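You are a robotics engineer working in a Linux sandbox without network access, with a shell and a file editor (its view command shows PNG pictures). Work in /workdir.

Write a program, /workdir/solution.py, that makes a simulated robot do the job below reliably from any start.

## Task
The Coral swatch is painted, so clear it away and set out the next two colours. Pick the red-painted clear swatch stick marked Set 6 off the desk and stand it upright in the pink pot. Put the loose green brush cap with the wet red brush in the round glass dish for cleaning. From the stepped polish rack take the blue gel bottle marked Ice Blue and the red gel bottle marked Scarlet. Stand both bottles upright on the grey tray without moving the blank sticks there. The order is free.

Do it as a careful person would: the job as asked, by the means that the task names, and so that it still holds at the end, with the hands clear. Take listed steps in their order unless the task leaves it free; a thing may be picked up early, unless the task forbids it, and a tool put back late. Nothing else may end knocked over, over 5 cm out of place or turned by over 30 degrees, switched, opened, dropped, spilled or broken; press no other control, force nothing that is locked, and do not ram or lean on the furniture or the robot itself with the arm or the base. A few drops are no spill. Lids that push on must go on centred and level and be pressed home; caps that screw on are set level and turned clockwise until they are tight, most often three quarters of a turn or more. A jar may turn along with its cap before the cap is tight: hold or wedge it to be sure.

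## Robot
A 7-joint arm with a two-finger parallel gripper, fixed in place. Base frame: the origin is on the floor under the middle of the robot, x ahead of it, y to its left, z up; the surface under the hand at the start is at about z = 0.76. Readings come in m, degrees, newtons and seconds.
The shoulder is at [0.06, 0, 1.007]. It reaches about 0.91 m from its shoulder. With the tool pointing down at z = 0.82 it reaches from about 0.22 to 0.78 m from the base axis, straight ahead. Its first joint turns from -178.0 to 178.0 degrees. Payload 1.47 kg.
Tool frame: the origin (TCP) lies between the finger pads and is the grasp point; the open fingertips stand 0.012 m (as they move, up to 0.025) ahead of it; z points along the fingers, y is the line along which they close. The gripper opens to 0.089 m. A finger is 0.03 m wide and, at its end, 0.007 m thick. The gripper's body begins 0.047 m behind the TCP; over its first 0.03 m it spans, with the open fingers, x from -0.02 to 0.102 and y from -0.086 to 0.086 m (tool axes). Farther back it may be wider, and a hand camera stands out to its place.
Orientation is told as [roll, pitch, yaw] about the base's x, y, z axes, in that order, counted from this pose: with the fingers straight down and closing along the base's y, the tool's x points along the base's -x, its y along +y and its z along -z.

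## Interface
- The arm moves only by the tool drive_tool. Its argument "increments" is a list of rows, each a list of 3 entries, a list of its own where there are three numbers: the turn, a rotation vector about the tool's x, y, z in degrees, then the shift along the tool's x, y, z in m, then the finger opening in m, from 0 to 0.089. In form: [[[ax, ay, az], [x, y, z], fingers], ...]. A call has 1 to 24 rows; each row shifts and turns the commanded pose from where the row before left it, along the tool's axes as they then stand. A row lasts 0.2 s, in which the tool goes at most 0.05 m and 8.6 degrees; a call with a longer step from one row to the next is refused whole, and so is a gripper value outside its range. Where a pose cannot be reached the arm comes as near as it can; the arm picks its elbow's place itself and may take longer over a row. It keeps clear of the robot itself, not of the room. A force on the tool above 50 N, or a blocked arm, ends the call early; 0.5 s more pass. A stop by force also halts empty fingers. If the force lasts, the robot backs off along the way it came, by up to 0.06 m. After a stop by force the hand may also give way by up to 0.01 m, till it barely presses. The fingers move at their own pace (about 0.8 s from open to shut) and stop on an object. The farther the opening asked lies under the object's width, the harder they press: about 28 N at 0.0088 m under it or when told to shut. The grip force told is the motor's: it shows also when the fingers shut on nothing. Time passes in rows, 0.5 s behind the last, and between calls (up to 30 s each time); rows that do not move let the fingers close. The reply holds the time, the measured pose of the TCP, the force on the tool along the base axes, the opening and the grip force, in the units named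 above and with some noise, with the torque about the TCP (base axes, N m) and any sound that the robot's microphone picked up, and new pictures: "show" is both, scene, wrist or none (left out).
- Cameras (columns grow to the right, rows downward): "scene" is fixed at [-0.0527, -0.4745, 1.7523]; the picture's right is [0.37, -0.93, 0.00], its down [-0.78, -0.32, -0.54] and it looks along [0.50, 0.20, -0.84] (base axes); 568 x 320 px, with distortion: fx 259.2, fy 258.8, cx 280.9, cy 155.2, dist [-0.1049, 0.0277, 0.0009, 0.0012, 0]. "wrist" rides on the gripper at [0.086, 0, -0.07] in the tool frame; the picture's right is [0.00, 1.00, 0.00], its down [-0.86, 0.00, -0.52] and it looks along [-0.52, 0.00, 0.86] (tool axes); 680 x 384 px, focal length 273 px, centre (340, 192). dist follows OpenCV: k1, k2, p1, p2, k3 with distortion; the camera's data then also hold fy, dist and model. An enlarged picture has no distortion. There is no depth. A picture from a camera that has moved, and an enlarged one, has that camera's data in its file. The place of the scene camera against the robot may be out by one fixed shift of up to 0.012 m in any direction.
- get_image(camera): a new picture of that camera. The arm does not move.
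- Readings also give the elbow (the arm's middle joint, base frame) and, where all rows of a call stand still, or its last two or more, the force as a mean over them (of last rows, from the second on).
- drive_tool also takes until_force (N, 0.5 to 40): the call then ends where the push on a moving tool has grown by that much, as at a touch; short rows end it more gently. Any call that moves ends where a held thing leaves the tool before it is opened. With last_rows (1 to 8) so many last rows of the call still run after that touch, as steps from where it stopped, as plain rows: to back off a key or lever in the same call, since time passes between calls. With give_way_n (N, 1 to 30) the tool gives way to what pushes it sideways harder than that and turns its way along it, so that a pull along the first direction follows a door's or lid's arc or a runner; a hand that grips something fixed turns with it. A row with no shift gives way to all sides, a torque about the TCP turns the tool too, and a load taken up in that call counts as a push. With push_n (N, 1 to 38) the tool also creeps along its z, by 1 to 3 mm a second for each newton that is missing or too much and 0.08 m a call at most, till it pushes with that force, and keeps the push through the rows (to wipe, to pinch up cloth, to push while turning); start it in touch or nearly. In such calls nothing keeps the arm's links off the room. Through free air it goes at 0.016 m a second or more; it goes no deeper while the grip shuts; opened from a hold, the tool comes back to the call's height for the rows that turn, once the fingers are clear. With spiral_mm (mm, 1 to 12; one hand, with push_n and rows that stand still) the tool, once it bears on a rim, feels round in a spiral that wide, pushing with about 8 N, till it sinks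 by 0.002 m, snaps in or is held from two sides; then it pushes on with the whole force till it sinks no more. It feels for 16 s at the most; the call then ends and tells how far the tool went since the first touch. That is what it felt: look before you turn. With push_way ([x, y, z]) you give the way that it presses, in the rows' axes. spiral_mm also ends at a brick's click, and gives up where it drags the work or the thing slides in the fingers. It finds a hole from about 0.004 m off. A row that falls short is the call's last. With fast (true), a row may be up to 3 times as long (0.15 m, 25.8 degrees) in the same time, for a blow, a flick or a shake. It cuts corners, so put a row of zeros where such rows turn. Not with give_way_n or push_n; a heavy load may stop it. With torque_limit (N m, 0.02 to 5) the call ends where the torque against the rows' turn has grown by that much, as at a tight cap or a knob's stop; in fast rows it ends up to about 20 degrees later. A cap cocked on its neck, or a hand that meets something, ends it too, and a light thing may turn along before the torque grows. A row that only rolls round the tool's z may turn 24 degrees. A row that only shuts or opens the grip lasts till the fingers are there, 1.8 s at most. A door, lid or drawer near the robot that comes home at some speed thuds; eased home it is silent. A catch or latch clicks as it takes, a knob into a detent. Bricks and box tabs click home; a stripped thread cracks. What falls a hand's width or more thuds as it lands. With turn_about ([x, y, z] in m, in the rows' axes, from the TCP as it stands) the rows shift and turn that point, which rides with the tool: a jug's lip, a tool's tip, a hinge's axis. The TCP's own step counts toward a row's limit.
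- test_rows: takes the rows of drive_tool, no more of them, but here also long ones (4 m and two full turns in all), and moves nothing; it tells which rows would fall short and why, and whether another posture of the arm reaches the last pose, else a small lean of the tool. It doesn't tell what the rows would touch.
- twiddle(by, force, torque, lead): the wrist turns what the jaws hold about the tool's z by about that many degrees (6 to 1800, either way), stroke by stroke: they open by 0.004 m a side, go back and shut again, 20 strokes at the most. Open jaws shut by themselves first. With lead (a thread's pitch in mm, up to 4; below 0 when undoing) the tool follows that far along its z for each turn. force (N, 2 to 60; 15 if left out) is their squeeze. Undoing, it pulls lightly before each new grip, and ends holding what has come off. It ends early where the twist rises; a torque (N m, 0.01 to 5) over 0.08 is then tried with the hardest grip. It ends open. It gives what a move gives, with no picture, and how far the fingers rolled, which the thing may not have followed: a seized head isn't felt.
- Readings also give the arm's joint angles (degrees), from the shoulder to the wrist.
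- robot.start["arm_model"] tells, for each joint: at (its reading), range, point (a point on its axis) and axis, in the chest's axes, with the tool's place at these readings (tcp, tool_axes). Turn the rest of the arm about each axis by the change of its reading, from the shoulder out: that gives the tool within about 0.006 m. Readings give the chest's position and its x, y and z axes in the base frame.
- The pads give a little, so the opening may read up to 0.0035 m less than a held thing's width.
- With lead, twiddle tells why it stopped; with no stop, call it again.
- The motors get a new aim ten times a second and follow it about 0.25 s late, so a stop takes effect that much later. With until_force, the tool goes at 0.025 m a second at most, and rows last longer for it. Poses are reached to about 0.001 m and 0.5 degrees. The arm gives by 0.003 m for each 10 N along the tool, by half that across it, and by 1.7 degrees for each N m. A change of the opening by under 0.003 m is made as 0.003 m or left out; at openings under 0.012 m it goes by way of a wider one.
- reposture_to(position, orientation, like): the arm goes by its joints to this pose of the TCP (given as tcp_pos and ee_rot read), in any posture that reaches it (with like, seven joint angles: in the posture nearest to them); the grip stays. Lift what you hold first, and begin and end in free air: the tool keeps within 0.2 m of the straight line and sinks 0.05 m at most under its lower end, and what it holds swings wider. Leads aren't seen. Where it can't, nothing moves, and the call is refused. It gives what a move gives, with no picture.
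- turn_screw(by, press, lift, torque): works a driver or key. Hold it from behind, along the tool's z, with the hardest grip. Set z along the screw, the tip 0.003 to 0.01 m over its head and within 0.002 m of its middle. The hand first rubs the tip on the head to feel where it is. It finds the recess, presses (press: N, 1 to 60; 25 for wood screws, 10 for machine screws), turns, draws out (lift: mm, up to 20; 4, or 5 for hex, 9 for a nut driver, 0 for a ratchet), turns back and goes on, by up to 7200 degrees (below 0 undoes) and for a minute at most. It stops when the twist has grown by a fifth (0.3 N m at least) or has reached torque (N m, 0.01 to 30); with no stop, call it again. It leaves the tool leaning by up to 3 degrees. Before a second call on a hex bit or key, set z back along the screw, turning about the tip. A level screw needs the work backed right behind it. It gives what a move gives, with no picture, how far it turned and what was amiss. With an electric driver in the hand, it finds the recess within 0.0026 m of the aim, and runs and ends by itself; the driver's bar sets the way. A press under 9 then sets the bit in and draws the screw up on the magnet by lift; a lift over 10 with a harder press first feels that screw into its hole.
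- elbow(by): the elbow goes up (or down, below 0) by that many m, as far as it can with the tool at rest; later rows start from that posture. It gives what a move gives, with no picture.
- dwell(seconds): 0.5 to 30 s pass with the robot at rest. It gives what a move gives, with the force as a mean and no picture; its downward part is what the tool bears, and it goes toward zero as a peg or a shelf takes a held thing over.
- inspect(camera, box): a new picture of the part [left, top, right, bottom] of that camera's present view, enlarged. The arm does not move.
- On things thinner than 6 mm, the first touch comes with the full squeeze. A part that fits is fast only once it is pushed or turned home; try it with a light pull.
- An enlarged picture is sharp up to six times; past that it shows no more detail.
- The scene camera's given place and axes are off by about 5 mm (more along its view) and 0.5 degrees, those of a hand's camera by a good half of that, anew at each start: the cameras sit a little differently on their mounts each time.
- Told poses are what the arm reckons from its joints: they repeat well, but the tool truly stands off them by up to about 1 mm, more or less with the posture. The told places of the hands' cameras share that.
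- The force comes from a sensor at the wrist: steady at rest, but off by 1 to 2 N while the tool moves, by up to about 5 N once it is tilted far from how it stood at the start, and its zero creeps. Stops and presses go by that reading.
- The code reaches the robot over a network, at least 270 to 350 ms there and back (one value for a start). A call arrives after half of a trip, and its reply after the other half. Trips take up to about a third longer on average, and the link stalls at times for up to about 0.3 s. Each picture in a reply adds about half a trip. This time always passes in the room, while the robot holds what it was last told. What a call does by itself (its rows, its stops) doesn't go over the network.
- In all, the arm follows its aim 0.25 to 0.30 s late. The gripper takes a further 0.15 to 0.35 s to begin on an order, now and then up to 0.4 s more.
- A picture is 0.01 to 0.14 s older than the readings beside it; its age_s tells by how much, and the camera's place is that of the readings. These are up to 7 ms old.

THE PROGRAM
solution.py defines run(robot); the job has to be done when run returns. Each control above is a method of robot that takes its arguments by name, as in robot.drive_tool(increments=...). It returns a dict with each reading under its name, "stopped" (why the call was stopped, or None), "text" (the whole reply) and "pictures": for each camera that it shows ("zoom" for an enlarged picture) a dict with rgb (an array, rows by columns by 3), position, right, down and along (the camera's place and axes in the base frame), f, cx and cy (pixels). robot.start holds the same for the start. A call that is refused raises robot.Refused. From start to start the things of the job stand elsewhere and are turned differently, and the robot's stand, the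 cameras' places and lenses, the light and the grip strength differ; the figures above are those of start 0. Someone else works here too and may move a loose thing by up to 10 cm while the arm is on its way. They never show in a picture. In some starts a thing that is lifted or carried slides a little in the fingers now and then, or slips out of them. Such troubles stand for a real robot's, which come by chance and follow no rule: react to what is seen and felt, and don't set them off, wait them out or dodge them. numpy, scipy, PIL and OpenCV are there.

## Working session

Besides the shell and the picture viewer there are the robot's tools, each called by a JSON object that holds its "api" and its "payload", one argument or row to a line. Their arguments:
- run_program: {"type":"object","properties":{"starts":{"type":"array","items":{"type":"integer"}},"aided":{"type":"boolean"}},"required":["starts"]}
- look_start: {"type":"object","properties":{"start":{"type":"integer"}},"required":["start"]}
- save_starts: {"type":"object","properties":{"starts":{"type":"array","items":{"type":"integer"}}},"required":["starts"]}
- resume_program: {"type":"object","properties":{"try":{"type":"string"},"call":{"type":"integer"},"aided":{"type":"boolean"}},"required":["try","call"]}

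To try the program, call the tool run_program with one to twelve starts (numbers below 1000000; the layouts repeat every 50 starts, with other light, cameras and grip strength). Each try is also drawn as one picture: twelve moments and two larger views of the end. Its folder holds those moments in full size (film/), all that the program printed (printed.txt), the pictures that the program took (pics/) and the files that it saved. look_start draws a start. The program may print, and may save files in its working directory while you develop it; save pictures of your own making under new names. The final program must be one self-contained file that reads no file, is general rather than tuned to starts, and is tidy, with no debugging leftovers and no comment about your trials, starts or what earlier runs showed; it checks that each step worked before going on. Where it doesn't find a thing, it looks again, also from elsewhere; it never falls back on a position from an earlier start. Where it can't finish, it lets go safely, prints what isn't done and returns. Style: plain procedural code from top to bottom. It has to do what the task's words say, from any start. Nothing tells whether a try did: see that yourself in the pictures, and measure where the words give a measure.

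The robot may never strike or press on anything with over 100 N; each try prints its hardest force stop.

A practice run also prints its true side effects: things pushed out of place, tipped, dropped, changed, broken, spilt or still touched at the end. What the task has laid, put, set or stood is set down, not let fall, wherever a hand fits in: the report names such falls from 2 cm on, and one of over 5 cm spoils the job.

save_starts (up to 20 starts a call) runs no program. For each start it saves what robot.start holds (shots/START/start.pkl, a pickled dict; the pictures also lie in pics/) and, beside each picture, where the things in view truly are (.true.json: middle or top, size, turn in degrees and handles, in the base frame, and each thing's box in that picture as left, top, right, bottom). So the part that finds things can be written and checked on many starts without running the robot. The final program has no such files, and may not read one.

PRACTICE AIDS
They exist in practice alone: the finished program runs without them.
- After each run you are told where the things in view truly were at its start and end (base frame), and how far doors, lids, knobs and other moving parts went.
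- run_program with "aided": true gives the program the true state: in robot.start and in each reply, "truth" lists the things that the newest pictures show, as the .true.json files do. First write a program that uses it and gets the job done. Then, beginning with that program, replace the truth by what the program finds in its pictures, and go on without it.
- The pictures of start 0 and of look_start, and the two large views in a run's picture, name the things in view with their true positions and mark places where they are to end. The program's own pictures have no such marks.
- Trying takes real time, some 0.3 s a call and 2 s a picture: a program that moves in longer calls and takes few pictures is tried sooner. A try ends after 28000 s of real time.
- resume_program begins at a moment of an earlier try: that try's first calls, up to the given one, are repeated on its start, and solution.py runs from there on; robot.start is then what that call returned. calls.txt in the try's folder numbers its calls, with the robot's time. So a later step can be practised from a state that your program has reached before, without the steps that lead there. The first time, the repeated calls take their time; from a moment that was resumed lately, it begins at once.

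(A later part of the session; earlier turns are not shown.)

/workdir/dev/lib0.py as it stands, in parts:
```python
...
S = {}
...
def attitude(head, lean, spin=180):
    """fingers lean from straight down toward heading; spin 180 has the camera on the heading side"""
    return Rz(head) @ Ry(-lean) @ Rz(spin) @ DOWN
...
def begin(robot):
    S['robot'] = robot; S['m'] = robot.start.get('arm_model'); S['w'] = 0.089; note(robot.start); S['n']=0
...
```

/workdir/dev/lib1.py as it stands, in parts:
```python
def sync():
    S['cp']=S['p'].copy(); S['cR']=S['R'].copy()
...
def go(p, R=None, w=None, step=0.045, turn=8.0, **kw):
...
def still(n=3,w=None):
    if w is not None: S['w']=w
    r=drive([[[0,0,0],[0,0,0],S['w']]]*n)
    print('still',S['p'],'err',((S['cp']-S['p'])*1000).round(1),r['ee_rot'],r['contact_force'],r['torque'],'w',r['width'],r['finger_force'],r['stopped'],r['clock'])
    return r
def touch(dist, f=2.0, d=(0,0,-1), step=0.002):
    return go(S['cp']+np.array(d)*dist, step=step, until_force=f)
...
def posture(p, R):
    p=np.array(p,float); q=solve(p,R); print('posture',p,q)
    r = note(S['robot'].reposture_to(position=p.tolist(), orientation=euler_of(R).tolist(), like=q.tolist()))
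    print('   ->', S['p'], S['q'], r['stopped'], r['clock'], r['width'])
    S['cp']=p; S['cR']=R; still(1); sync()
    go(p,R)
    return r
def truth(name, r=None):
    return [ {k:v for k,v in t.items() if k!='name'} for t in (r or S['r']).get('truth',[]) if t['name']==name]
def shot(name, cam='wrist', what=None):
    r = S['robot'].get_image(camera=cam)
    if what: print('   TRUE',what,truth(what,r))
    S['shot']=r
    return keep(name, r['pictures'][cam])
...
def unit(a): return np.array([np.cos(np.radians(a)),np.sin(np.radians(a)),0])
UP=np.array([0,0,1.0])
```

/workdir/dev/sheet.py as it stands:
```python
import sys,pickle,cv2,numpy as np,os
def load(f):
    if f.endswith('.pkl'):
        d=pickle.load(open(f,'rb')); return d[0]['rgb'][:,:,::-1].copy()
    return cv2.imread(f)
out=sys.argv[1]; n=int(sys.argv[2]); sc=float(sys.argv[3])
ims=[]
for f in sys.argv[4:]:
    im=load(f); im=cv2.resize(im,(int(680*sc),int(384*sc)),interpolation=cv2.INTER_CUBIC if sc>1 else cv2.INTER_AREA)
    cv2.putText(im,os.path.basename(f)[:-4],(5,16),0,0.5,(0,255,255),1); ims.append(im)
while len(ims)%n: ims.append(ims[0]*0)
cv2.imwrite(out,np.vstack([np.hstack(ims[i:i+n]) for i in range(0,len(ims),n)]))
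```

```bash
cd /workdir/runs/007_start10; cut -c1-250 printed.txt | sed 's/stopped in row.*got//' | grep -v '^go'; python3 ../../dev/sheet.py ../../dev/a.png 3 0.8 lz?.pkl
```

```text
===== 0 0.0 0.004 0
posture [ 0.3629 -0.2625  0.9355] [ -41.8587  -10.9906    0.9036  134.1331    0.2137   56.8573 -135.0886]
   -> [ 0.3629 -0.2626  0.9353] [ -36.2  -11.1   -4.6  134.2   -0.9   56.7 -134.1] None 6.8 0.0887
still [ 0.363  -0.2626  0.9355] err [-0.1  0.1  0. ] [0.2, 0.0, -86.1] [-0.1, 0.1, 0.1] [-0.01, 0.0, 0.0] w 0.0887 0.0 None 7.8
STOP  [ 0.3621 -0.2622  0.7852] [-0.2, -0.4, 0.3]
still [ 0.3621 -0.2621  0.7852] err [ 0.  -0.1  0. ] [0.0, 0.1, -86.1] [-0.2, -0.1, -0.1] [0.02, -0.03, 0.0] w 0.0044 0.1 None 15.4
still [ 0.3621 -0.2621  0.7852] err [ 0.  -0.1  0. ] [0.0, 0.1, -86.1] [-0.1, -0.1, -0.2] [0.02, -0.01, 0.0] w 0.0044 0.0 None 16.7
still [ 0.3626 -0.2625  0.7971] err [-0.5  0.3  0.1] [0.0, 0.1, -86.1] [-0.1, -0.2, -0.1] [0.03, -0.02, 0.0] w 0.0044 0.1 None 20.4
   TRUE swatch stick [{'centre': [0.295, -0.231, 0.762], 'size': [0.1, 0.01, 0.003], 'yaw': -79.0, 'tilt': 0, 'foot_top_z': [0.76, 0.763]}]
still [ 0.3622 -0.2622  0.7863] err [-0.1  0.  -0.1] [0.0, 0.1, -86.1] [0.0, 0.2, 0.1] [-0.02, 0.01, -0.01] w 0.0224 0.1 None 24.2
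   TRUE swatch stick [{'centre': [0.295, -0.231, 0.762], 'size': [0.1, 0.01, 0.003], 'yaw': -79.0, 'tilt': 0, 'foot_top_z': [0.76, 0.763]}]
===== 0 0.022 0.0 0
STOP  [ 0.2968 -0.2382  0.7854] [-0.2, 0.1, 0.3]
still [ 0.2968 -0.2383  0.7858] err [ 0.   0.1 -0.4] [0.0, 0.0, -79.1] [-0.2, -0.1, 1.2] [0.01, -0.02, 0.0] w 0.0 14.3 None 31.5
still [ 0.2968 -0.2383  0.7858] err [ 0.   0.1 -0.4] [0.0, 0.0, -79.1] [-0.1, -0.1, 1.3] [-0.02, -0.01, 0.0] w 0.0 14.3 None 32.7
STOP stopped in row 3: the held thing left the tool; the commanded pose is now the measured one [ 0.2961 -0.2377  0.7903] [-0.3, -0.1, -0.3]
still [ 0.2962 -0.2377  0.7903] err [-0.1  0.   0. ] [0.0, 0.0, -79.1] [-0.1, 0.1, -0.2] [0.0, -0.01, 0.0] w 0.0 14.3 None 35.6
   TRUE swatch stick [{'centre': [0.296, -0.231, 0.762], 'size': [0.1, 0.01, 0.003], 'yaw': -79.0, 'tilt': 0, 'foot_top_z': [0.76, 0.763]}]
still [ 0.2971 -0.2385  0.7862] err [-0.3  0.3  0.2] [0.0, 0.0, -79.1] [0.1, 0.1, 0.0] [-0.01, 0.01, -0.01] w 0.022 0.1 None 39.2
   TRUE swatch stick [{'centre': [0.296, -0.231, 0.762], 'size': [0.1, 0.01, 0.003], 'yaw': -79.0, 'tilt': 0, 'foot_top_z': [0.76, 0.763]}]
===== 0 0.048 0.0 0
STOP  [ 0.3017 -0.2629  0.7852] [0.0, 0.0, 0.1]
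still [ 0.3029 -0.2635  0.7875] err [-1.2  0.6 -2.3] [0.1, -0.1, -79.1] [-0.2, 0.4, 5.1] [0.01, -0.01, -0.01] w 0.0 14.1 None 47.0
still [ 0.3029 -0.2636  0.7875] err [-1.2  0.7 -2.3] [0.1, -0.1, -79.1] [-0.3, 0.2, 5.1] [0.03, -0.02, -0.01] w 0.0 14.2 None 48.3
STOP stopped in row 3: the held thing left the tool; the commanded pose is now the measured one [ 0.3025 -0.2633  0.792 ] [-0.1, -0.1, 0.1]
still [ 0.3028 -0.2632  0.7909] err [-0.3 -0.1  1.1] [0.0, 0.0, -79.1] [0.1, -0.2, 0.0] [0.04, 0.01, -0.01] w 0.0 16.8 None 52.1
   TRUE swatch stick [{'centre': [0.296, -0.231, 0.762], 'size': [0.1, 0.01, 0.003], 'yaw': -79.0, 'tilt': 0, 'foot_top_z': [0.76, 0.763]}]
still [ 0.302  -0.2626  0.7879] err [-0.3 -0.3 -1.7] [0.0, 0.0, -79.1] [0.1, 0.1, 0.6] [0.03, -0.01, 0.01] w 0.022 0.2 None 56.3
   TRUE swatch stick [{'centre': [0.304, -0.23, 0.762], 'size': [0.1, 0.01, 0.003], 'yaw': -77.0, 'tilt': 0, 'foot_top_z': [0.76, 0.763]}]
===== 15 0.018 0.004 0
STOP  [ 0.3056 -0.2392  0.7883] [-0.1, 0.2, 0.3]
still [ 0.3056 -0.2392  0.7884] err [ 0.   0.  -0.1] [0.0, 15.0, -77.0] [0.0, -0.2, -0.1] [0.04, -0.01, 0.0] w 0.0091 8.4 None 68.0
still [ 0.3056 -0.2392  0.7884] err [ 0.   0.  -0.1] [0.0, 15.0, -77.0] [-0.2, -0.2, 0.1] [0.03, -0.02, 0.0] w 0.0091 8.5 None 69.2
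still [ 0.3057 -0.2391  0.7998] err [-0.1 -0.1  0.5] [0.0, 15.0, -77.0] [0.1, -0.2, -0.4] [0.04, 0.02, 0.0] w 0.0091 9.4 None 72.9
   TRUE swatch stick [{'centre': [0.303, -0.23, 0.773], 'size': [0.1, 0.01, 0.003], 'yaw': -77.0, 'tilt': 0, 'foot_top_z': [0.772, 0.775]}]
still [ 0.3058 -0.239   0.7891] err [-0.2 -0.2  0.2] [0.0, 15.1, -77.0] [-0.1, -0.2, 0.0] [0.04, -0.02, 0.0] w 0.0224 0.0 None 76.7
   TRUE swatch stick [{'centre': [0.304, -0.23, 0.762], 'size': [0.1, 0.01, 0.003], 'yaw': -77.0, 'tilt': 0, 'foot_top_z': [0.76, 0.763]}]
===== 30 0.018 0.006 0.0007
STOP  [ 0.3088 -0.2474  0.7893] [-0.1, -0.5, -0.3]
still [ 0.3082 -0.2475  0.7889] err [ 0.6  0.1 -0.3] [0.0, 30.0, -77.1] [0.3, -0.4, 2.3] [0.05, 0.0, 0.01] w 0.0101 5.9 None 89.4
still [ 0.3082 -0.2475  0.7889] err [ 0.6  0.1 -0.3] [0.0, 30.0, -77.1] [0.5, -0.2, 2.3] [0.02, 0.02, 0.03] w 0.0101 5.7 None 90.7
still [ 0.3086 -0.2473  0.8004] err [ 0.2 -0.1  0.2] [-0.1, 30.0, -77.1] [0.2, -0.1, -0.5] [0.05, 0.03, 0.02] w 0.0101 6.2 None 94.3
   TRUE swatch stick [{'centre': [0.304, -0.23, 0.773], 'size': [0.1, 0.01, 0.003], 'yaw': -77.0, 'tilt': 0, 'foot_top_z': [0.771, 0.775]}]
still [ 0.3081 -0.2474  0.7896] err [0.7 0.  0. ] [-0.1, 30.0, -77.1] [0.2, -0.4, -0.5] [0.09, 0.02, 0.01] w 0.0224 0.1 None 98.1
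   TRUE swatch stick [{'centre': [0.304, -0.229, 0.762], 'size': [0.1, 0.01, 0.003], 'yaw': -77.0, 'tilt': 0, 'foot_top_z': [0.76, 0.763]}]
===== 45 0.018 0.006 0.0007
STOP  [ 0.3097 -0.253   0.7885] [0.0, -0.2, 0.3]
still [ 0.3091 -0.2534  0.7883] err [ 0.6  0.4 -0.5] [0.0, 44.9, -77.0] [0.4, -1.0, 2.4] [0.08, -0.01, 0.01] w 0.0101 6.0 None 110.5
still [ 0.3091 -0.2534  0.7882] err [ 0.6  0.4 -0.4] [0.0, 44.9, -77.0] [0.4, -1.0, 2.5] [0.09, 0.0, 0.01] w 0.0101 6.4 None 111.8
still [ 0.3086 -0.2528  0.7994] err [ 1.1 -0.2  0.4] [0.0, 44.9, -77.0] [-0.1, -0.3, -0.4] [0.07, -0.01, 0.0] w 0.0101 6.1 None 115.6
   TRUE swatch stick [{'centre': [0.303, -0.229, 0.773], 'size': [0.1, 0.01, 0.003], 'yaw': -77.0, 'tilt': 0, 'foot_top_z': [0.771, 0.775]}]
still [ 0.3086 -0.2529  0.7884] err [ 1.1 -0.1  0.4] [0.0, 44.9, -77.0] [0.1, -0.3, -0.2] [0.06, 0.0, 0.02] w 0.0217 0.1 None 119.5
   TRUE swatch stick [{'centre': [0.303, -0.229, 0.762], 'size': [0.1, 0.01, 0.003], 'yaw': -77.0, 'tilt': 0, 'foot_top_z': [0.76, 0.763]}]
===== 30 0.018 0.0 0.0007
STOP  [ 0.3062 -0.2465  0.7894] [0.0, 0.0, 0.4]
still [ 0.3058 -0.2465  0.7893] err [ 0.4  0.  -0.6] [0.0, 29.9, -77.0] [0.3, -0.5, 2.3] [0.01, -0.02, 0.01] w 0.0097 19.9 None 127.8
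still [ 0.3057 -0.2465  0.7893] err [ 0.5  0.  -0.6] [0.0, 29.9, -77.0] [0.4, -0.3, 2.5] [-0.01, 0.0, 0.02] w 0.0097 19.8 None 129.0
still [ 0.3065 -0.2457  0.8007] err [-0.3 -0.8  0. ] [0.0, 29.9, -77.1] [0.1, -0.4, -0.3] [0.08, 0.01, 0.02] w 0.0097 20.0 None 132.8
   TRUE swatch stick [{'centre': [0.302, -0.228, 0.773], 'size': [0.1, 0.01, 0.003], 'yaw': -77.0, 'tilt': 0, 'foot_top_z': [0.772, 0.775]}]
still [ 0.3062 -0.2457  0.7899] err [ 0.  -0.8 -0.2] [0.0, 30.0, -77.1] [0.0, -0.1, -0.2] [0.04, -0.01, 0.01] w 0.0224 0.1 None 136.7
   TRUE swatch stick [{'centre': [0.302, -0.228, 0.762], 'size': [0.1, 0.01, 0.003], 'yaw': -77.0, 'tilt': 0, 'foot_top_z': [0.76, 0.763]}]
===== 45 0.018 0.0 0.0007
STOP  [ 0.3081 -0.2521  0.7886] [-0.2, 0.0, 0.2]
still [ 0.308  -0.2524  0.7885] err [ 0.1  0.3 -0.6] [0.0, 44.7, -77.0] [-0.2, -0.3, 3.0] [0.04, -0.03, 0.0] w 0.0101 19.9 None 144.7
still [ 0.308  -0.2523  0.7885] err [ 0.1  0.2 -0.6] [0.0, 44.7, -77.0] [-0.3, -0.1, 2.9] [0.04, -0.04, -0.01] w 0.0101 20.1 None 146.0
still [ 0.3075 -0.2518  0.7997] err [ 0.6 -0.3  0.2] [0.0, 44.7, -77.0] [-0.1, -0.1, -0.5] [0.06, -0.02, 0.0] w 0.0101 20.0 None 149.6
   TRUE swatch stick [{'centre': [0.302, -0.227, 0.773], 'size': [0.1, 0.01, 0.003], 'yaw': -77.0, 'tilt': 0, 'foot_top_z': [0.771, 0.775]}]
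STOP stopped in row 3: the held thing left the tool; the commanded pose is now the measured one [ 0.3076 -0.2522  0.7894] [-0.5, -0.5, 1.2]
still [ 0.3076 -0.2524  0.7896] err [ 0.   0.2 -0.2] [0.0, 44.7, -77.0] [-0.6, -0.5, 1.0] [0.07, -0.05, -0.02] w 0.022 0.1 None 153.8
   TRUE swatch stick [{'centre': [0.319, -0.223, 0.762], 'size': [0.1, 0.01, 0.003], 'yaw': -69.0, 'tilt': 0, 'foot_top_z': [0.76, 0.763]}]
```

```bash
cd /workdir; cat > dev/e4.py <<'E'
import builtins
LOG=builtins.print
def print(*a,**k): pass
def run(robot):
    begin(robot); sync()
    corner=np.array([-0.0155,0,0.0255])
    first=True
    st=truth('swatch stick')[0]
    for i,(lean,along,wc,press) in enumerate([(45,0.018,0.006,0.0007),(45,0.018,0.006,0.0007),(45,0.018,0.007,0.0015),(45,0.018,0.004,0.0015),(30,0.018,0.006,0.0015),(0,0.018,0.006,0.0015),(0,0.018,0.007,0.0007),(45,0.018,0.008,0.001),(45,0.018,0.002,0.0025),(15,0.018,0.006,0.001)]):
        for k in range(2):
            c=np.array(st['centre']); c[2]=0.76; yaw=st['yaw']; t=unit(yaw)
            R=attitude(yaw+180,lean)
            g=c+t*along
            p=g-R@corner
            if first: posture(p+UP*0.15,R); first=False
            go(p+UP*0.02,R,w=0.02)
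            if k==0:
                l=truth('swatch stick')
                if l: st=l[0]
        go(p+UP*0.004,R)
        touch(0.012); z0=S['p'][2]
        if press: go(S['cp']-UP*press)
        r=still(1,wc); r=still(2); out=[(round(S['p'][2]-z0,4),r['width'],r['finger_force'],r['contact_force'][2])]
        p0=S['cp'].copy()
        r=go(p0+UP*0.012,step=0.003); out.append((r['width'],r['stopped']))
        tr=None
        if r['width']>0.0085 and not r['stopped']:
            R2=attitude(yaw+180,lean-45)
            p2=g+UP*0.07-R2@corner
            r=go(p2,R2); out.append((r['width'],r['stopped']))
            r=go(p2+UP*0.05); r=go(p2); out.append((r['width'],r['stopped']))
            tr=truth('swatch stick')
            go(p0+UP*0.012,R)
        go(p0+UP*(0.0015+press),step=0.005)
        still(1,0.02)
        go(p0+UP*0.03)
        shot('r%d'%i); l=truth('swatch stick',S['shot'])
        LOG(lean,along,wc,press,out,[(x['tilt'],x['foot_top_z']) for x in tr] if tr else None,'|',st['centre'],l and l[0]['centre'])
        st=l[0]
E
cat dev/lib0.py dev/lib1.py dev/e4.py > solution.py
```

```text
(no output)
```

{"api": "run_program", "payload": {
  "starts": [10,3,8,16],
  "aided": true
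}}

```text
start 10: the program ran to its end; ended at 249 s after 159 calls; force stops 0; side effects: none; picture: runs/008_start10/film.png
truly, at the start (base frame, m): swatch stick middle [0.364, -0.278, 0.762], turned -86.0 degrees; brush pot middle [0.406, 0.204, 0.798], turned 160.0 degrees; gel polish bottle middle [0.84, 0.179, 0.785], turned -121.0 degrees; swatch tray top [0.58, -0.595, 0.763], turned -90.0 degrees; gel polish bottle middle [0.908, 0.138, 0.817], turned -106.0 degrees; brush cap middle [0.566, -0.336, 0.768], turned 16.0 degrees; glass dish middle [0.315, -0.556, 0.775], turned 14.0 degrees; marker cap middle [0.517, -0.112, 0.766], turned 17.0 degrees; marker pen middle [0.501, -0.061, 0.766], turned 17.0 degrees; gel polish bottle middle [0.541, -0.232, 0.78], turned 44.0 degrees; gel polish box lid middle [0.614, -0.058, 0.779], turned to -0.0 degrees (shut 0.0, open 150.0); gel polish box middle [0.616, -0.057, 0.769], turned -72.0 degrees; ten second key middle [0.751, -0.162, 0.851], slid to -0.0 (shut 0.0, open 0.002); thirty second key middle [0.766, -0.18, 0.855], slid to -0.0 (shut 0.0, open 0.002); low heat key middle [0.757, -0.222, 0.851], slid to -0.0 (shut 0.0, open 0.002); mixing cup middle [0.679, -0.039, 0.768], turned -90.0 degrees
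truly, at the end (base frame, m): swatch stick middle [0.343, -0.346, 0.762], turned -54.0 degrees; brush pot middle [0.406, 0.204, 0.798], turned 160.0 degrees; gel polish bottle middle [0.84, 0.179, 0.785], turned -121.0 degrees; swatch tray top [0.58, -0.595, 0.763], turned -90.0 degrees; gel polish bottle middle [0.908, 0.138, 0.817], turned -106.0 degrees; brush cap middle [0.566, -0.336, 0.768], turned 16.0 degrees; glass dish middle [0.315, -0.556, 0.775], turned 14.0 degrees; gel polish bottle middle [0.541, -0.232, 0.78], turned 44.0 degrees; brush cap middle [0.646, -0.421, 0.794], turned -89.0 degrees; base coat bottle middle [0.646, -0.421, 0.78], turned -89.0 degrees; business card middle [0.667, -0.346, 0.76], turned -120.0 degrees; marker pen middle [0.501, -0.061, 0.766], turned 17.0 degrees; brush cap middle [0.673, -0.42, 0.794], turned 3.0 degrees; top coat bottle middle [0.673, -0.42, 0.78], turned 3.0 degrees; swatch tray middle [0.58, -0.595, 0.764], turned -90.0 degrees; business card middle [0.72, -0.378, 0.76], turned -138.0 degrees
truly, parts that move: gel polish box lid turns from 0 (shut) to 150 (open) degrees: -0 at the start, -0 to -0 on the way, -0 at the end; ten second key slides from 0 (shut) to 2 (open) mm: -0 at the start, -0 to -0 on the way, -0 at the end; thirty second key slides from 0 (shut) to 2 (open) mm: -0 at the start, -0 to -0 on the way, -0 at the end; low heat key slides from 0 (shut) to 2 (open) mm: -0 at the start, -0 to -0 on the way, -0 at the end
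45 0.018 0.006 0.0007 [(np.float64(-0.0001), 0.0104, 6.9, 2.3), (0.0104, None), (0.0061, 'stopped in row 6: the held thing left the tool; the commanded pose is now the measured one'), (0.0061, None)] [(179, [0.758, 0.764])] | [0.364, -0.278, 0.762] [0.345, -0.296, 0.761]
45 0.018 0.006 0.0007 [(np.float64(-0.0002), 0.0104, 8.4, 2.2), (0.0104, None), (0.0104, None), (0.0104, None)] [(134, [0.78, 0.855])] | [0.345, -0.296, 0.761] [0.344, -0.295, 0.761]
45 0.018 0.007 0.0015 [(np.float64(0.0), 0.0104, 7.6, 4.0), (0.0104, None), (0.0104, None), (0.0104, None)] [(134, [0.781, 0.856])] | [0.344, -0.295, 0.761] [0.344, -0.295, 0.761]
45 0.018 0.004 0.0015 [(np.float64(-0.0001), 0.0104, 11.1, 4.2), (0.0104, None), (0.0104, None), (0.0104, None)] [(133, [0.779, 0.854])] | [0.344, -0.295, 0.761] [0.344, -0.294, 0.761]
30 0.018 0.006 0.0015 [(np.float64(-0.0001), 0.0104, 7.2, 2.4), (0.0104, None), (0.0104, None), (0.0104, None)] [(134, [0.781, 0.855])] | [0.344, -0.294, 0.761] [0.343, -0.293, 0.761]
0 0.018 0.006 0.0015 [(np.float64(-0.0002), 0.0104, 7.1, 5.0), (0.0104, None), (0.0104, None), (0.0065, None)] [(0, [0.76, 0.763])] | [0.343, -0.293, 0.761] [0.35, -0.321, 0.762]
0 0.018 0.007 0.0007 [(np.float64(0.0008), 0.0068, 1.4, 4.2), (0.0065, None)] None | [0.35, -0.321, 0.762] [0.35, -0.32, 0.762]
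45 0.018 0.008 0.001 [(np.float64(-0.0002), 0.0104, 4.2, 2.7), (0.0104, None), (0.0076, 'stopped in row 5: the held thing left the tool; the commanded pose is now the measured one'), (0.0076, None)] [(0, [0.76, 0.763])] | [0.35, -0.32, 0.762] [0.362, -0.32, 0.762]
45 0.018 0.002 0.0025 [(np.float64(-0.0002), 0.0101, 14.5, 5.9), (0.0101, None), (0.0101, None), (0.0101, None)] [(45, [0.781, 0.854])] | [0.362, -0.32, 0.762] [0.362, -0.32, 0.762]
15 0.018 0.006 0.001 [(np.float64(-0.0003), 0.0097, 5.9, 2.6), (0.0097, None), (0.0091, None), (0.0055, 'stopped in row 2: the held thing left the tool; the commanded pose is now the measured one')] [(0, [0.76, 0.763])] | [0.362, -0.32, 0.762] [0.343, -0.346, 0.762]

start 3: the program ran to its end; ended at 223 s after 155 calls; force stops 0; side effects: none; picture: runs/008_start3/film.png
truly, at the start (base frame, m): swatch stick middle [0.367, -0.164, 0.762], turned 101.0 degrees; brush pot middle [0.246, -0.028, 0.798], turned -140.0 degrees; gel polish bottle middle [0.84, 0.179, 0.785], turned -121.0 degrees; swatch tray top [0.58, -0.595, 0.763], turned -90.0 degrees; gel polish bottle middle [0.908, 0.138, 0.817], turned -106.0 degrees; brush cap middle [0.566, -0.336, 0.768], turned 16.0 degrees; glass dish middle [0.406, -0.464, 0.775], turned -162.0 degrees; emery board middle [0.5, 0.18, 0.762], turned -82.0 degrees; marker pen middle [0.501, -0.061, 0.766], turned 17.0 degrees; gel brush middle [0.543, 0.34, 0.764], turned -9.0 degrees; marker cap middle [0.517, -0.112, 0.766], turned 17.0 degrees; gel polish box lid middle [0.614, -0.058, 0.779], turned to -0.0 degrees (shut 0.0, open 150.0)
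truly, at the end (base frame, m): swatch stick middle [0.365, -0.164, 0.762], turned 97.0 degrees; brush pot middle [0.246, -0.028, 0.798], turned -140.0 degrees; swatch tray top [0.58, -0.595, 0.763], turned -90.0 degrees; gel polish bottle middle [0.908, 0.138, 0.817], turned -106.0 degrees; brush cap middle [0.566, -0.336, 0.768], turned 16.0 degrees; glass dish middle [0.406, -0.464, 0.775], turned -162.0 degrees; marker cap middle [0.517, -0.112, 0.766], turned 17.0 degrees; marker pen middle [0.501, -0.061, 0.766], turned 17.0 degrees; gel polish box lid middle [0.614, -0.058, 0.779], turned to -0.0 degrees (shut 0.0, open 150.0); gel polish box middle [0.616, -0.057, 0.769], turned -72.0 degrees; gel polish bottle middle [0.535, -0.411, 0.78], turned -101.0 degrees; nail buffer middle [0.704, -0.051, 0.766], turned -86.0 degrees; nail buffer middle [0.708, -0.052, 0.779], turned -87.0 degrees; business card middle [0.667, -0.346, 0.76], turned -120.0 degrees; brush cap middle [0.646, -0.421, 0.794], turned -89.0 degrees; base coat bottle middle [0.646, -0.421, 0.78], turned -89.0 degrees
truly, parts that move: gel polish box lid turns from 0 (shut) to 150 (open) degrees: -0 at the start, -0 to -0 on the way, -0 at the end
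45 0.018 0.006 0.0007 [(np.float64(-0.0002), 0.0101, 17.8, 3.8), (0.0101, None), (0.0101, None), (0.0101, None)] [(45, [0.783, 0.856])] | [0.367, -0.164, 0.762] [0.367, -0.164, 0.762]
45 0.018 0.006 0.0007 [(np.float64(-0.0001), 0.0101, 18.4, 3.1), (0.0101, None), (0.0059, 'stopped in row 3: the held thing left the tool; the commanded pose is now the measured one'), (0.0059, None)] [(0, [0.76, 0.763])] | [0.367, -0.164, 0.762] [0.371, -0.163, 0.762]
45 0.018 0.007 0.0015 [(np.float64(-0.0001), 0.0101, 18.8, 2.9), (0.0105, None), (0.0095, None), (0.0095, None)] [(45, [0.783, 0.856])] | [0.371, -0.163, 0.762] [0.371, -0.163, 0.762]
45 0.018 0.004 0.0015 [(np.float64(-0.0002), 0.0101, 18.3, 3.1), (0.0101, None), (0.0101, None), (0.0101, None)] [(45, [0.783, 0.856])] | [0.371, -0.163, 0.762] [0.371, -0.163, 0.762]
30 0.018 0.006 0.0015 [(np.float64(-0.0003), 0.0095, 18.2, 3.2), (0.0095, None), (0.0091, None), (0.0091, None)] [(45, [0.782, 0.856])] | [0.371, -0.163, 0.762] [0.372, -0.163, 0.762]
0 0.018 0.006 0.0015 [(np.float64(0.0004), 0.0035, 0.1, 5.3), (0.0056, None)] None | [0.372, -0.163, 0.762] [0.372, -0.163, 0.762]
0 0.018 0.007 0.0007 [(np.float64(0.0007), 0.0073, 0.0, 4.8), (0.0077, None)] None | [0.372, -0.163, 0.762] [0.366, -0.164, 0.762]
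45 0.018 0.008 0.001 [(np.float64(-0.0002), 0.0101, 19.9, 3.3), (0.0101, None), (0.0095, None), (0.0095, None)] [(45, [0.783, 0.856])] | [0.366, -0.164, 0.762] [0.366, -0.164, 0.762]
45 0.018 0.002 0.0025 [(np.float64(-0.0003), 0.0101, 19.8, 5.9), (0.0105, None), (0.0101, None), (0.0101, None)] [(45, [0.782, 0.855])] | [0.366, -0.164, 0.762] [0.366, -0.164, 0.762]
15 0.018 0.006 0.001 [(np.float64(-0.0002), 0.0091, 18.2, 3.3), (0.0091, None), (0.0091, None), (0.0091, None)] [(45, [0.783, 0.857])] | [0.366, -0.164, 0.762] [0.365, -0.164, 0.762]

start 8: the program ran to its end; ended at 212 s after 147 calls; force stops 0; side effects: none; picture: runs/008_start8/film.png
truly, at the start (base frame, m): swatch stick middle [0.411, -0.094, 0.762], turned 101.0 degrees; brush pot middle [0.332, 0.022, 0.798], turned 121.0 degrees; gel polish bottle middle [0.84, 0.179, 0.785], turned -121.0 degrees; swatch tray top [0.58, -0.595, 0.763], turned -90.0 degrees; gel polish bottle middle [0.908, 0.138, 0.817], turned -106.0 degrees; brush cap middle [0.566, -0.336, 0.768], turned 16.0 degrees; glass dish middle [0.392, -0.492, 0.775], turned 25.0 degrees; gel polish bottle middle [0.5, -0.241, 0.78], turned 163.0 degrees; marker cap middle [0.517, -0.112, 0.766], turned 17.0 degrees; marker pen middle [0.501, -0.061, 0.766], turned 17.0 degrees; gel polish box lid middle [0.614, -0.058, 0.779], turned to -0.0 degrees (shut 0.0, open 150.0)
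truly, at the end (base frame, m): swatch stick middle [0.415, -0.094, 0.762], turned 96.0 degrees; brush pot middle [0.332, 0.022, 0.798], turned 121.0 degrees; gel polish bottle middle [0.84, 0.179, 0.785], turned -121.0 degrees; swatch tray top [0.58, -0.595, 0.763], turned -90.0 degrees; gel polish bottle middle [0.908, 0.138, 0.817], turned -106.0 degrees; brush cap middle [0.566, -0.336, 0.768], turned 16.0 degrees; glass dish middle [0.392, -0.492, 0.775], turned 25.0 degrees; marker pen middle [0.501, -0.061, 0.766], turned 17.0 degrees; marker cap middle [0.517, -0.112, 0.766], turned 17.0 degrees; gel polish bottle middle [0.5, -0.241, 0.78], turned 163.0 degrees; gel polish box lid middle [0.614, -0.058, 0.779], turned to -0.0 degrees (shut 0.0, open 150.0); gel polish box middle [0.616, -0.057, 0.769], turned -72.0 degrees; emery board middle [0.5, 0.18, 0.762], turned -82.0 degrees; nail buffer middle [0.704, -0.051, 0.766], turned -86.0 degrees; nail buffer middle [0.708, -0.052, 0.779], turned -87.0 degrees; business card middle [0.667, -0.346, 0.76], turned -120.0 degrees
truly, parts that move: gel polish box lid turns from 0 (shut) to 150 (open) degrees: -0 at the start, -0 to -0 on the way, -0 at the end
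45 0.018 0.006 0.0007 [(np.float64(-0.0008), 0.0059, 0.1, 0.9), (0.0059, None)] None | [0.411, -0.094, 0.762] [0.411, -0.094, 0.762]
45 0.018 0.006 0.0007 [(np.float64(0.0004), 0.0059, 0.1, 0.5), (0.0059, None)] None | [0.411, -0.094, 0.762] [0.417, -0.093, 0.762]
45 0.018 0.007 0.0015 [(np.float64(-0.0002), 0.0101, 18.8, 2.6), (0.0101, None), (0.0097, None), (0.0101, None)] [(45, [0.782, 0.855])] | [0.417, -0.093, 0.762] [0.417, -0.093, 0.762]
45 0.018 0.004 0.0015 [(np.float64(-0.0001), 0.0105, 19.1, 2.8), (0.0105, None), (0.0101, None), (0.0097, None)] [(45, [0.782, 0.856])] | [0.417, -0.093, 0.762] [0.417, -0.093, 0.762]
30 0.018 0.006 0.0015 [(np.float64(-0.0004), 0.0097, 19.6, 2.6), (0.0097, None), (0.0097, None), (0.0097, None)] [(45, [0.781, 0.854])] | [0.417, -0.093, 0.762] [0.416, -0.094, 0.762]
0 0.018 0.006 0.0015 [(np.float64(0.0004), 0.0047, 0.0, 5.0), (0.0059, None)] None | [0.416, -0.094, 0.762] [0.416, -0.094, 0.762]
0 0.018 0.007 0.0007 [(np.float64(0.0007), 0.0062, 0.5, 4.5), (0.0059, None)] None | [0.416, -0.094, 0.762] [0.416, -0.094, 0.762]
45 0.018 0.008 0.001 [(np.float64(-0.0002), 0.0101, 18.1, 2.9), (0.0105, None), (0.0097, None), (0.0101, None)] [(45, [0.782, 0.855])] | [0.416, -0.094, 0.762] [0.416, -0.094, 0.762]
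45 0.018 0.002 0.0025 [(np.float64(-0.0005), 0.0097, 18.7, 6.4), (0.0097, None), (0.0097, None), (0.0097, None)] [(46, [0.782, 0.856])] | [0.416, -0.094, 0.762] [0.415, -0.094, 0.762]
15 0.018 0.006 0.001 [(np.float64(-0.0002), 0.0094, 18.6, 2.9), (0.0094, None), (0.0094, None), (0.0094, None)] [(45, [0.782, 0.855])] | [0.415, -0.094, 0.762] [0.415, -0.094, 0.762]

start 16: the program ran to its end; ended at 217 s after 155 calls; force stops 0; side effects: none; picture: runs/008_start16/film.png
truly, at the start (base frame, m): swatch stick middle [0.32, -0.296, 0.762], turned -107.0 degrees; brush pot middle [0.299, 0.122, 0.798], turned 35.0 degrees; gel polish bottle middle [0.84, 0.179, 0.785], turned -121.0 degrees; swatch tray top [0.58, -0.595, 0.763], turned -90.0 degrees; gel polish bottle middle [0.908, 0.138, 0.817], turned -106.0 degrees; brush cap middle [0.566, -0.336, 0.768], turned 16.0 degrees; glass dish middle [0.323, -0.575, 0.775], turned -7.0 degrees; marker pen middle [0.501, -0.061, 0.766], turned 17.0 degrees; marker cap middle [0.517, -0.112, 0.766], turned 17.0 degrees; gel polish box lid middle [0.614, -0.058, 0.779], turned to -0.0 degrees (shut 0.0, open 150.0); gel polish box middle [0.616, -0.057, 0.769], turned -72.0 degrees
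truly, at the end (base frame, m): swatch stick middle [0.328, -0.301, 0.762], turned -99.0 degrees; brush pot middle [0.299, 0.122, 0.798], turned 35.0 degrees; gel polish bottle middle [0.84, 0.179, 0.785], turned -121.0 degrees; swatch tray top [0.58, -0.595, 0.763], turned -90.0 degrees; gel polish bottle middle [0.908, 0.138, 0.817], turned -106.0 degrees; brush cap middle [0.566, -0.336, 0.768], turned 16.0 degrees; glass dish middle [0.323, -0.575, 0.775], turned -7.0 degrees; gel polish bottle middle [0.507, -0.473, 0.78], turned -127.0 degrees; marker pen middle [0.501, -0.061, 0.766], turned 17.0 degrees; brush cap middle [0.646, -0.421, 0.794], turned -89.0 degrees; base coat bottle middle [0.646, -0.421, 0.78], turned -89.0 degrees; business card middle [0.667, -0.346, 0.76], turned -120.0 degrees; brush cap middle [0.673, -0.42, 0.794], turned 3.0 degrees; top coat bottle middle [0.673, -0.42, 0.78], turned 3.0 degrees; gel polish box lid middle [0.614, -0.058, 0.779], turned to -0.0 degrees (shut 0.0, open 150.0); gel polish box middle [0.616, -0.057, 0.769], turned -72.0 degrees
truly, parts that move: gel polish box lid turns from 0 (shut) to 150 (open) degrees: -0 at the start, -0 to -0 on the way, -0 at the end
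45 0.018 0.006 0.0007 [(np.float64(-0.0002), 0.0099, 19.2, 3.0), (0.0099, None), (0.0097, None), (0.0097, None)] [(45, [0.782, 0.854]), (0, [0.763, 0.766])] | [0.32, -0.296, 0.762] [0.32, -0.296, 0.762]
45 0.018 0.006 0.0007 [(np.float64(-0.0001), 0.0097, 19.1, 2.8), (0.0099, None), (0.0099, None), (0.0097, None)] [(45, [0.782, 0.855])] | [0.32, -0.296, 0.762] [0.32, -0.296, 0.762]
45 0.018 0.007 0.0015 [(np.float64(-0.0003), 0.0099, 18.1, 2.7), (0.0099, None), (0.0099, None), (0.0099, None)] [(45, [0.781, 0.855])] | [0.32, -0.296, 0.762] [0.32, -0.296, 0.762]
45 0.018 0.004 0.0015 [(np.float64(-0.0001), 0.0097, 22.6, 2.9), (0.0099, None), (0.0099, None), (0.0097, None)] [(45, [0.782, 0.855])] | [0.32, -0.296, 0.762] [0.321, -0.295, 0.762]
30 0.018 0.006 0.0015 [(np.float64(-0.0001), 0.0097, 18.2, 2.9), (0.0097, None), (0.0092, None), (0.0092, None)] [(45, [0.782, 0.855])] | [0.321, -0.295, 0.762] [0.321, -0.295, 0.762]
0 0.018 0.006 0.0015 [(np.float64(0.0009), 0.006, 0.1, 5.4), (0.0056, None)] None | [0.321, -0.295, 0.762] [0.316, -0.293, 0.762]
0 0.018 0.007 0.0007 [(np.float64(0.0003), 0.0076, 0.3, 3.8), (0.0071, None)] None | [0.316, -0.293, 0.762] [0.317, -0.293, 0.762]
45 0.018 0.008 0.001 [(np.float64(0.0), 0.0104, 18.5, 3.0), (0.0099, None), (0.0024, 'stopped in row 3: the held thing left the tool; the commanded pose is now the measured one'), (0.008, None)] [(0, [0.76, 0.763])] | [0.317, -0.293, 0.762] [0.319, -0.294, 0.762]
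45 0.018 0.002 0.0025 [(np.float64(-0.0002), 0.0099, 18.8, 8.0), (0.0099, None), (0.0099, None), (0.0099, None)] [(45, [0.781, 0.855])] | [0.319, -0.294, 0.762] [0.319, -0.293, 0.762]
15 0.018 0.006 0.001 [(np.float64(-0.0003), 0.0097, 20.1, 2.7), (0.0097, None), (0.0013, 'stopped in row 5: the held thing left the tool; the commanded pose is now the measured one'), (0.0064, None)] [(0, [0.76, 0.763])] | [0.319, -0.293, 0.762] [0.328, -0.301, 0.762]
```

```bash
cd /workdir; for d in $(ls -d runs/* | tail -4); do echo $d; sed 's/stopped in row//g; s/; the commanded pose is now the measured one//g; s/np.float64//g' $d/printed.txt | cut -c1-260; done
```

```text
runs/008_start10
45 0.018 0.006 0.0007 [((-0.0001), 0.0104, 6.9, 2.3), (0.0104, None), (0.0061, ' 6: the held thing left the tool'), (0.0061, None)] [(179, [0.758, 0.764])] | [0.364, -0.278, 0.762] [0.345, -0.296, 0.761]
45 0.018 0.006 0.0007 [((-0.0002), 0.0104, 8.4, 2.2), (0.0104, None), (0.0104, None), (0.0104, None)] [(134, [0.78, 0.855])] | [0.345, -0.296, 0.761] [0.344, -0.295, 0.761]
45 0.018 0.007 0.0015 [((0.0), 0.0104, 7.6, 4.0), (0.0104, None), (0.0104, None), (0.0104, None)] [(134, [0.781, 0.856])] | [0.344, -0.295, 0.761] [0.344, -0.295, 0.761]
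45 0.018 0.004 0.0015 [((-0.0001), 0.0104, 11.1, 4.2), (0.0104, None), (0.0104, None), (0.0104, None)] [(133, [0.779, 0.854])] | [0.344, -0.295, 0.761] [0.344, -0.294, 0.761]
30 0.018 0.006 0.0015 [((-0.0001), 0.0104, 7.2, 2.4), (0.0104, None), (0.0104, None), (0.0104, None)] [(134, [0.781, 0.855])] | [0.344, -0.294, 0.761] [0.343, -0.293, 0.761]
0 0.018 0.006 0.0015 [((-0.0002), 0.0104, 7.1, 5.0), (0.0104, None), (0.0104, None), (0.0065, None)] [(0, [0.76, 0.763])] | [0.343, -0.293, 0.761] [0.35, -0.321, 0.762]
0 0.018 0.007 0.0007 [((0.0008), 0.0068, 1.4, 4.2), (0.0065, None)] None | [0.35, -0.321, 0.762] [0.35, -0.32, 0.762]
45 0.018 0.008 0.001 [((-0.0002), 0.0104, 4.2, 2.7), (0.0104, None), (0.0076, ' 5: the held thing left the tool'), (0.0076, None)] [(0, [0.76, 0.763])] | [0.35, -0.32, 0.762] [0.362, -0.32, 0.762]
45 0.018 0.002 0.0025 [((-0.0002), 0.0101, 14.5, 5.9), (0.0101, None), (0.0101, None), (0.0101, None)] [(45, [0.781, 0.854])] | [0.362, -0.32, 0.762] [0.362, -0.32, 0.762]
15 0.018 0.006 0.001 [((-0.0003), 0.0097, 5.9, 2.6), (0.0097, None), (0.0091, None), (0.0055, ' 2: the held thing left the tool')] [(0, [0.76, 0.763])] | [0.362, -0.32, 0.762] [0.343, -0.346, 0.762]
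runs/008_start16
45 0.018 0.006 0.0007 [((-0.0002), 0.0099, 19.2, 3.0), (0.0099, None), (0.0097, None), (0.0097, None)] [(45, [0.782, 0.854]), (0, [0.763, 0.766])] | [0.32, -0.296, 0.762] [0.32, -0.296, 0.762]
45 0.018 0.006 0.0007 [((-0.0001), 0.0097, 19.1, 2.8), (0.0099, None), (0.0099, None), (0.0097, None)] [(45, [0.782, 0.855])] | [0.32, -0.296, 0.762] [0.32, -0.296, 0.762]
45 0.018 0.007 0.0015 [((-0.0003), 0.0099, 18.1, 2.7), (0.0099, None), (0.0099, None), (0.0099, None)] [(45, [0.781, 0.855])] | [0.32, -0.296, 0.762] [0.32, -0.296, 0.762]
45 0.018 0.004 0.0015 [((-0.0001), 0.0097, 22.6, 2.9), (0.0099, None), (0.0099, None), (0.0097, None)] [(45, [0.782, 0.855])] | [0.32, -0.296, 0.762] [0.321, -0.295, 0.762]
30 0.018 0.006 0.0015 [((-0.0001), 0.0097, 18.2, 2.9), (0.0097, None), (0.0092, None), (0.0092, None)] [(45, [0.782, 0.855])] | [0.321, -0.295, 0.762] [0.321, -0.295, 0.762]
0 0.018 0.006 0.0015 [((0.0009), 0.006, 0.1, 5.4), (0.0056, None)] None | [0.321, -0.295, 0.762] [0.316, -0.293, 0.762]
0 0.018 0.007 0.0007 [((0.0003), 0.0076, 0.3, 3.8), (0.0071, None)] None | [0.316, -0.293, 0.762] [0.317, -0.293, 0.762]
45 0.018 0.008 0.001 [((0.0), 0.0104, 18.5, 3.0), (0.0099, None), (0.0024, ' 3: the held thing left the tool'), (0.008, None)] [(0, [0.76, 0.763])] | [0.317, -0.293, 0.762] [0.319, -0.294, 0.762]
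45 0.018 0.002 0.0025 [((-0.0002), 0.0099, 18.8, 8.0), (0.0099, None), (0.0099, None), (0.0099, None)] [(45, [0.781, 0.855])] | [0.319, -0.294, 0.762] [0.319, -0.293, 0.762]
15 0.018 0.006 0.001 [((-0.0003), 0.0097, 20.1, 2.7), (0.0097, None), (0.0013, ' 5: the held thing left the tool'), (0.0064, None)] [(0, [0.76, 0.763])] | [0.319, -0.293, 0.762] [0.328, -0.301, 0.762]
runs/008_start3
45 0.018 0.006 0.0007 [((-0.0002), 0.0101, 17.8, 3.8), (0.0101, None), (0.0101, None), (0.0101, None)] [(45, [0.783, 0.856])] | [0.367, -0.164, 0.762] [0.367, -0.164, 0.762]
45 0.018 0.006 0.0007 [((-0.0001), 0.0101, 18.4, 3.1), (0.0101, None), (0.0059, ' 3: the held thing left the tool'), (0.0059, None)] [(0, [0.76, 0.763])] | [0.367, -0.164, 0.762] [0.371, -0.163, 0.762]
45 0.018 0.007 0.0015 [((-0.0001), 0.0101, 18.8, 2.9), (0.0105, None), (0.0095, None), (0.0095, None)] [(45, [0.783, 0.856])] | [0.371, -0.163, 0.762] [0.371, -0.163, 0.762]
45 0.018 0.004 0.0015 [((-0.0002), 0.0101, 18.3, 3.1), (0.0101, None), (0.0101, None), (0.0101, None)] [(45, [0.783, 0.856])] | [0.371, -0.163, 0.762] [0.371, -0.163, 0.762]
30 0.018 0.006 0.0015 [((-0.0003), 0.0095, 18.2, 3.2), (0.0095, None), (0.0091, None), (0.0091, None)] [(45, [0.782, 0.856])] | [0.371, -0.163, 0.762] [0.372, -0.163, 0.762]
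0 0.018 0.006 0.0015 [((0.0004), 0.0035, 0.1, 5.3), (0.0056, None)] None | [0.372, -0.163, 0.762] [0.372, -0.163, 0.762]
0 0.018 0.007 0.0007 [((0.0007), 0.0073, 0.0, 4.8), (0.0077, None)] None | [0.372, -0.163, 0.762] [0.366, -0.164, 0.762]
45 0.018 0.008 0.001 [((-0.0002), 0.0101, 19.9, 3.3), (0.0101, None), (0.0095, None), (0.0095, None)] [(45, [0.783, 0.856])] | [0.366, -0.164, 0.762] [0.366, -0.164, 0.762]
45 0.018 0.002 0.0025 [((-0.0003), 0.0101, 19.8, 5.9), (0.0105, None), (0.0101, None), (0.0101, None)] [(45, [0.782, 0.855])] | [0.366, -0.164, 0.762] [0.366, -0.164, 0.762]
15 0.018 0.006 0.001 [((-0.0002), 0.0091, 18.2, 3.3), (0.0091, None), (0.0091, None), (0.0091, None)] [(45, [0.783, 0.857])] | [0.366, -0.164, 0.762] [0.365, -0.164, 0.762]
runs/008_start8
45 0.018 0.006 0.0007 [((-0.0008), 0.0059, 0.1, 0.9), (0.0059, None)] None | [0.411, -0.094, 0.762] [0.411, -0.094, 0.762]
45 0.018 0.006 0.0007 [((0.0004), 0.0059, 0.1, 0.5), (0.0059, None)] None | [0.411, -0.094, 0.762] [0.417, -0.093, 0.762]
45 0.018 0.007 0.0015 [((-0.0002), 0.0101, 18.8, 2.6), (0.0101, None), (0.0097, None), (0.0101, None)] [(45, [0.782, 0.855])] | [0.417, -0.093, 0.762] [0.417, -0.093, 0.762]
45 0.018 0.004 0.0015 [((-0.0001), 0.0105, 19.1, 2.8), (0.0105, None), (0.0101, None), (0.0097, None)] [(45, [0.782, 0.856])] | [0.417, -0.093, 0.762] [0.417, -0.093, 0.762]
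30 0.018 0.006 0.0015 [((-0.0004), 0.0097, 19.6, 2.6), (0.0097, None), (0.0097, None), (0.0097, None)] [(45, [0.781, 0.854])] | [0.417, -0.093, 0.762] [0.416, -0.094, 0.762]
0 0.018 0.006 0.0015 [((0.0004), 0.0047, 0.0, 5.0), (0.0059, None)] None | [0.416, -0.094, 0.762] [0.416, -0.094, 0.762]
0 0.018 0.007 0.0007 [((0.0007), 0.0062, 0.5, 4.5), (0.0059, None)] None | [0.416, -0.094, 0.762] [0.416, -0.094, 0.762]
45 0.018 0.008 0.001 [((-0.0002), 0.0101, 18.1, 2.9), (0.0105, None), (0.0097, None), (0.0101, None)] [(45, [0.782, 0.855])] | [0.416, -0.094, 0.762] [0.416, -0.094, 0.762]
45 0.018 0.002 0.0025 [((-0.0005), 0.0097, 18.7, 6.4), (0.0097, None), (0.0097, None), (0.0097, None)] [(46, [0.782, 0.856])] | [0.416, -0.094, 0.762] [0.415, -0.094, 0.762]
15 0.018 0.006 0.001 [((-0.0002), 0.0094, 18.6, 2.9), (0.0094, None), (0.0094, None), (0.0094, None)] [(45, [0.782, 0.855])] | [0.415, -0.094, 0.762] [0.415, -0.094, 0.762]
```

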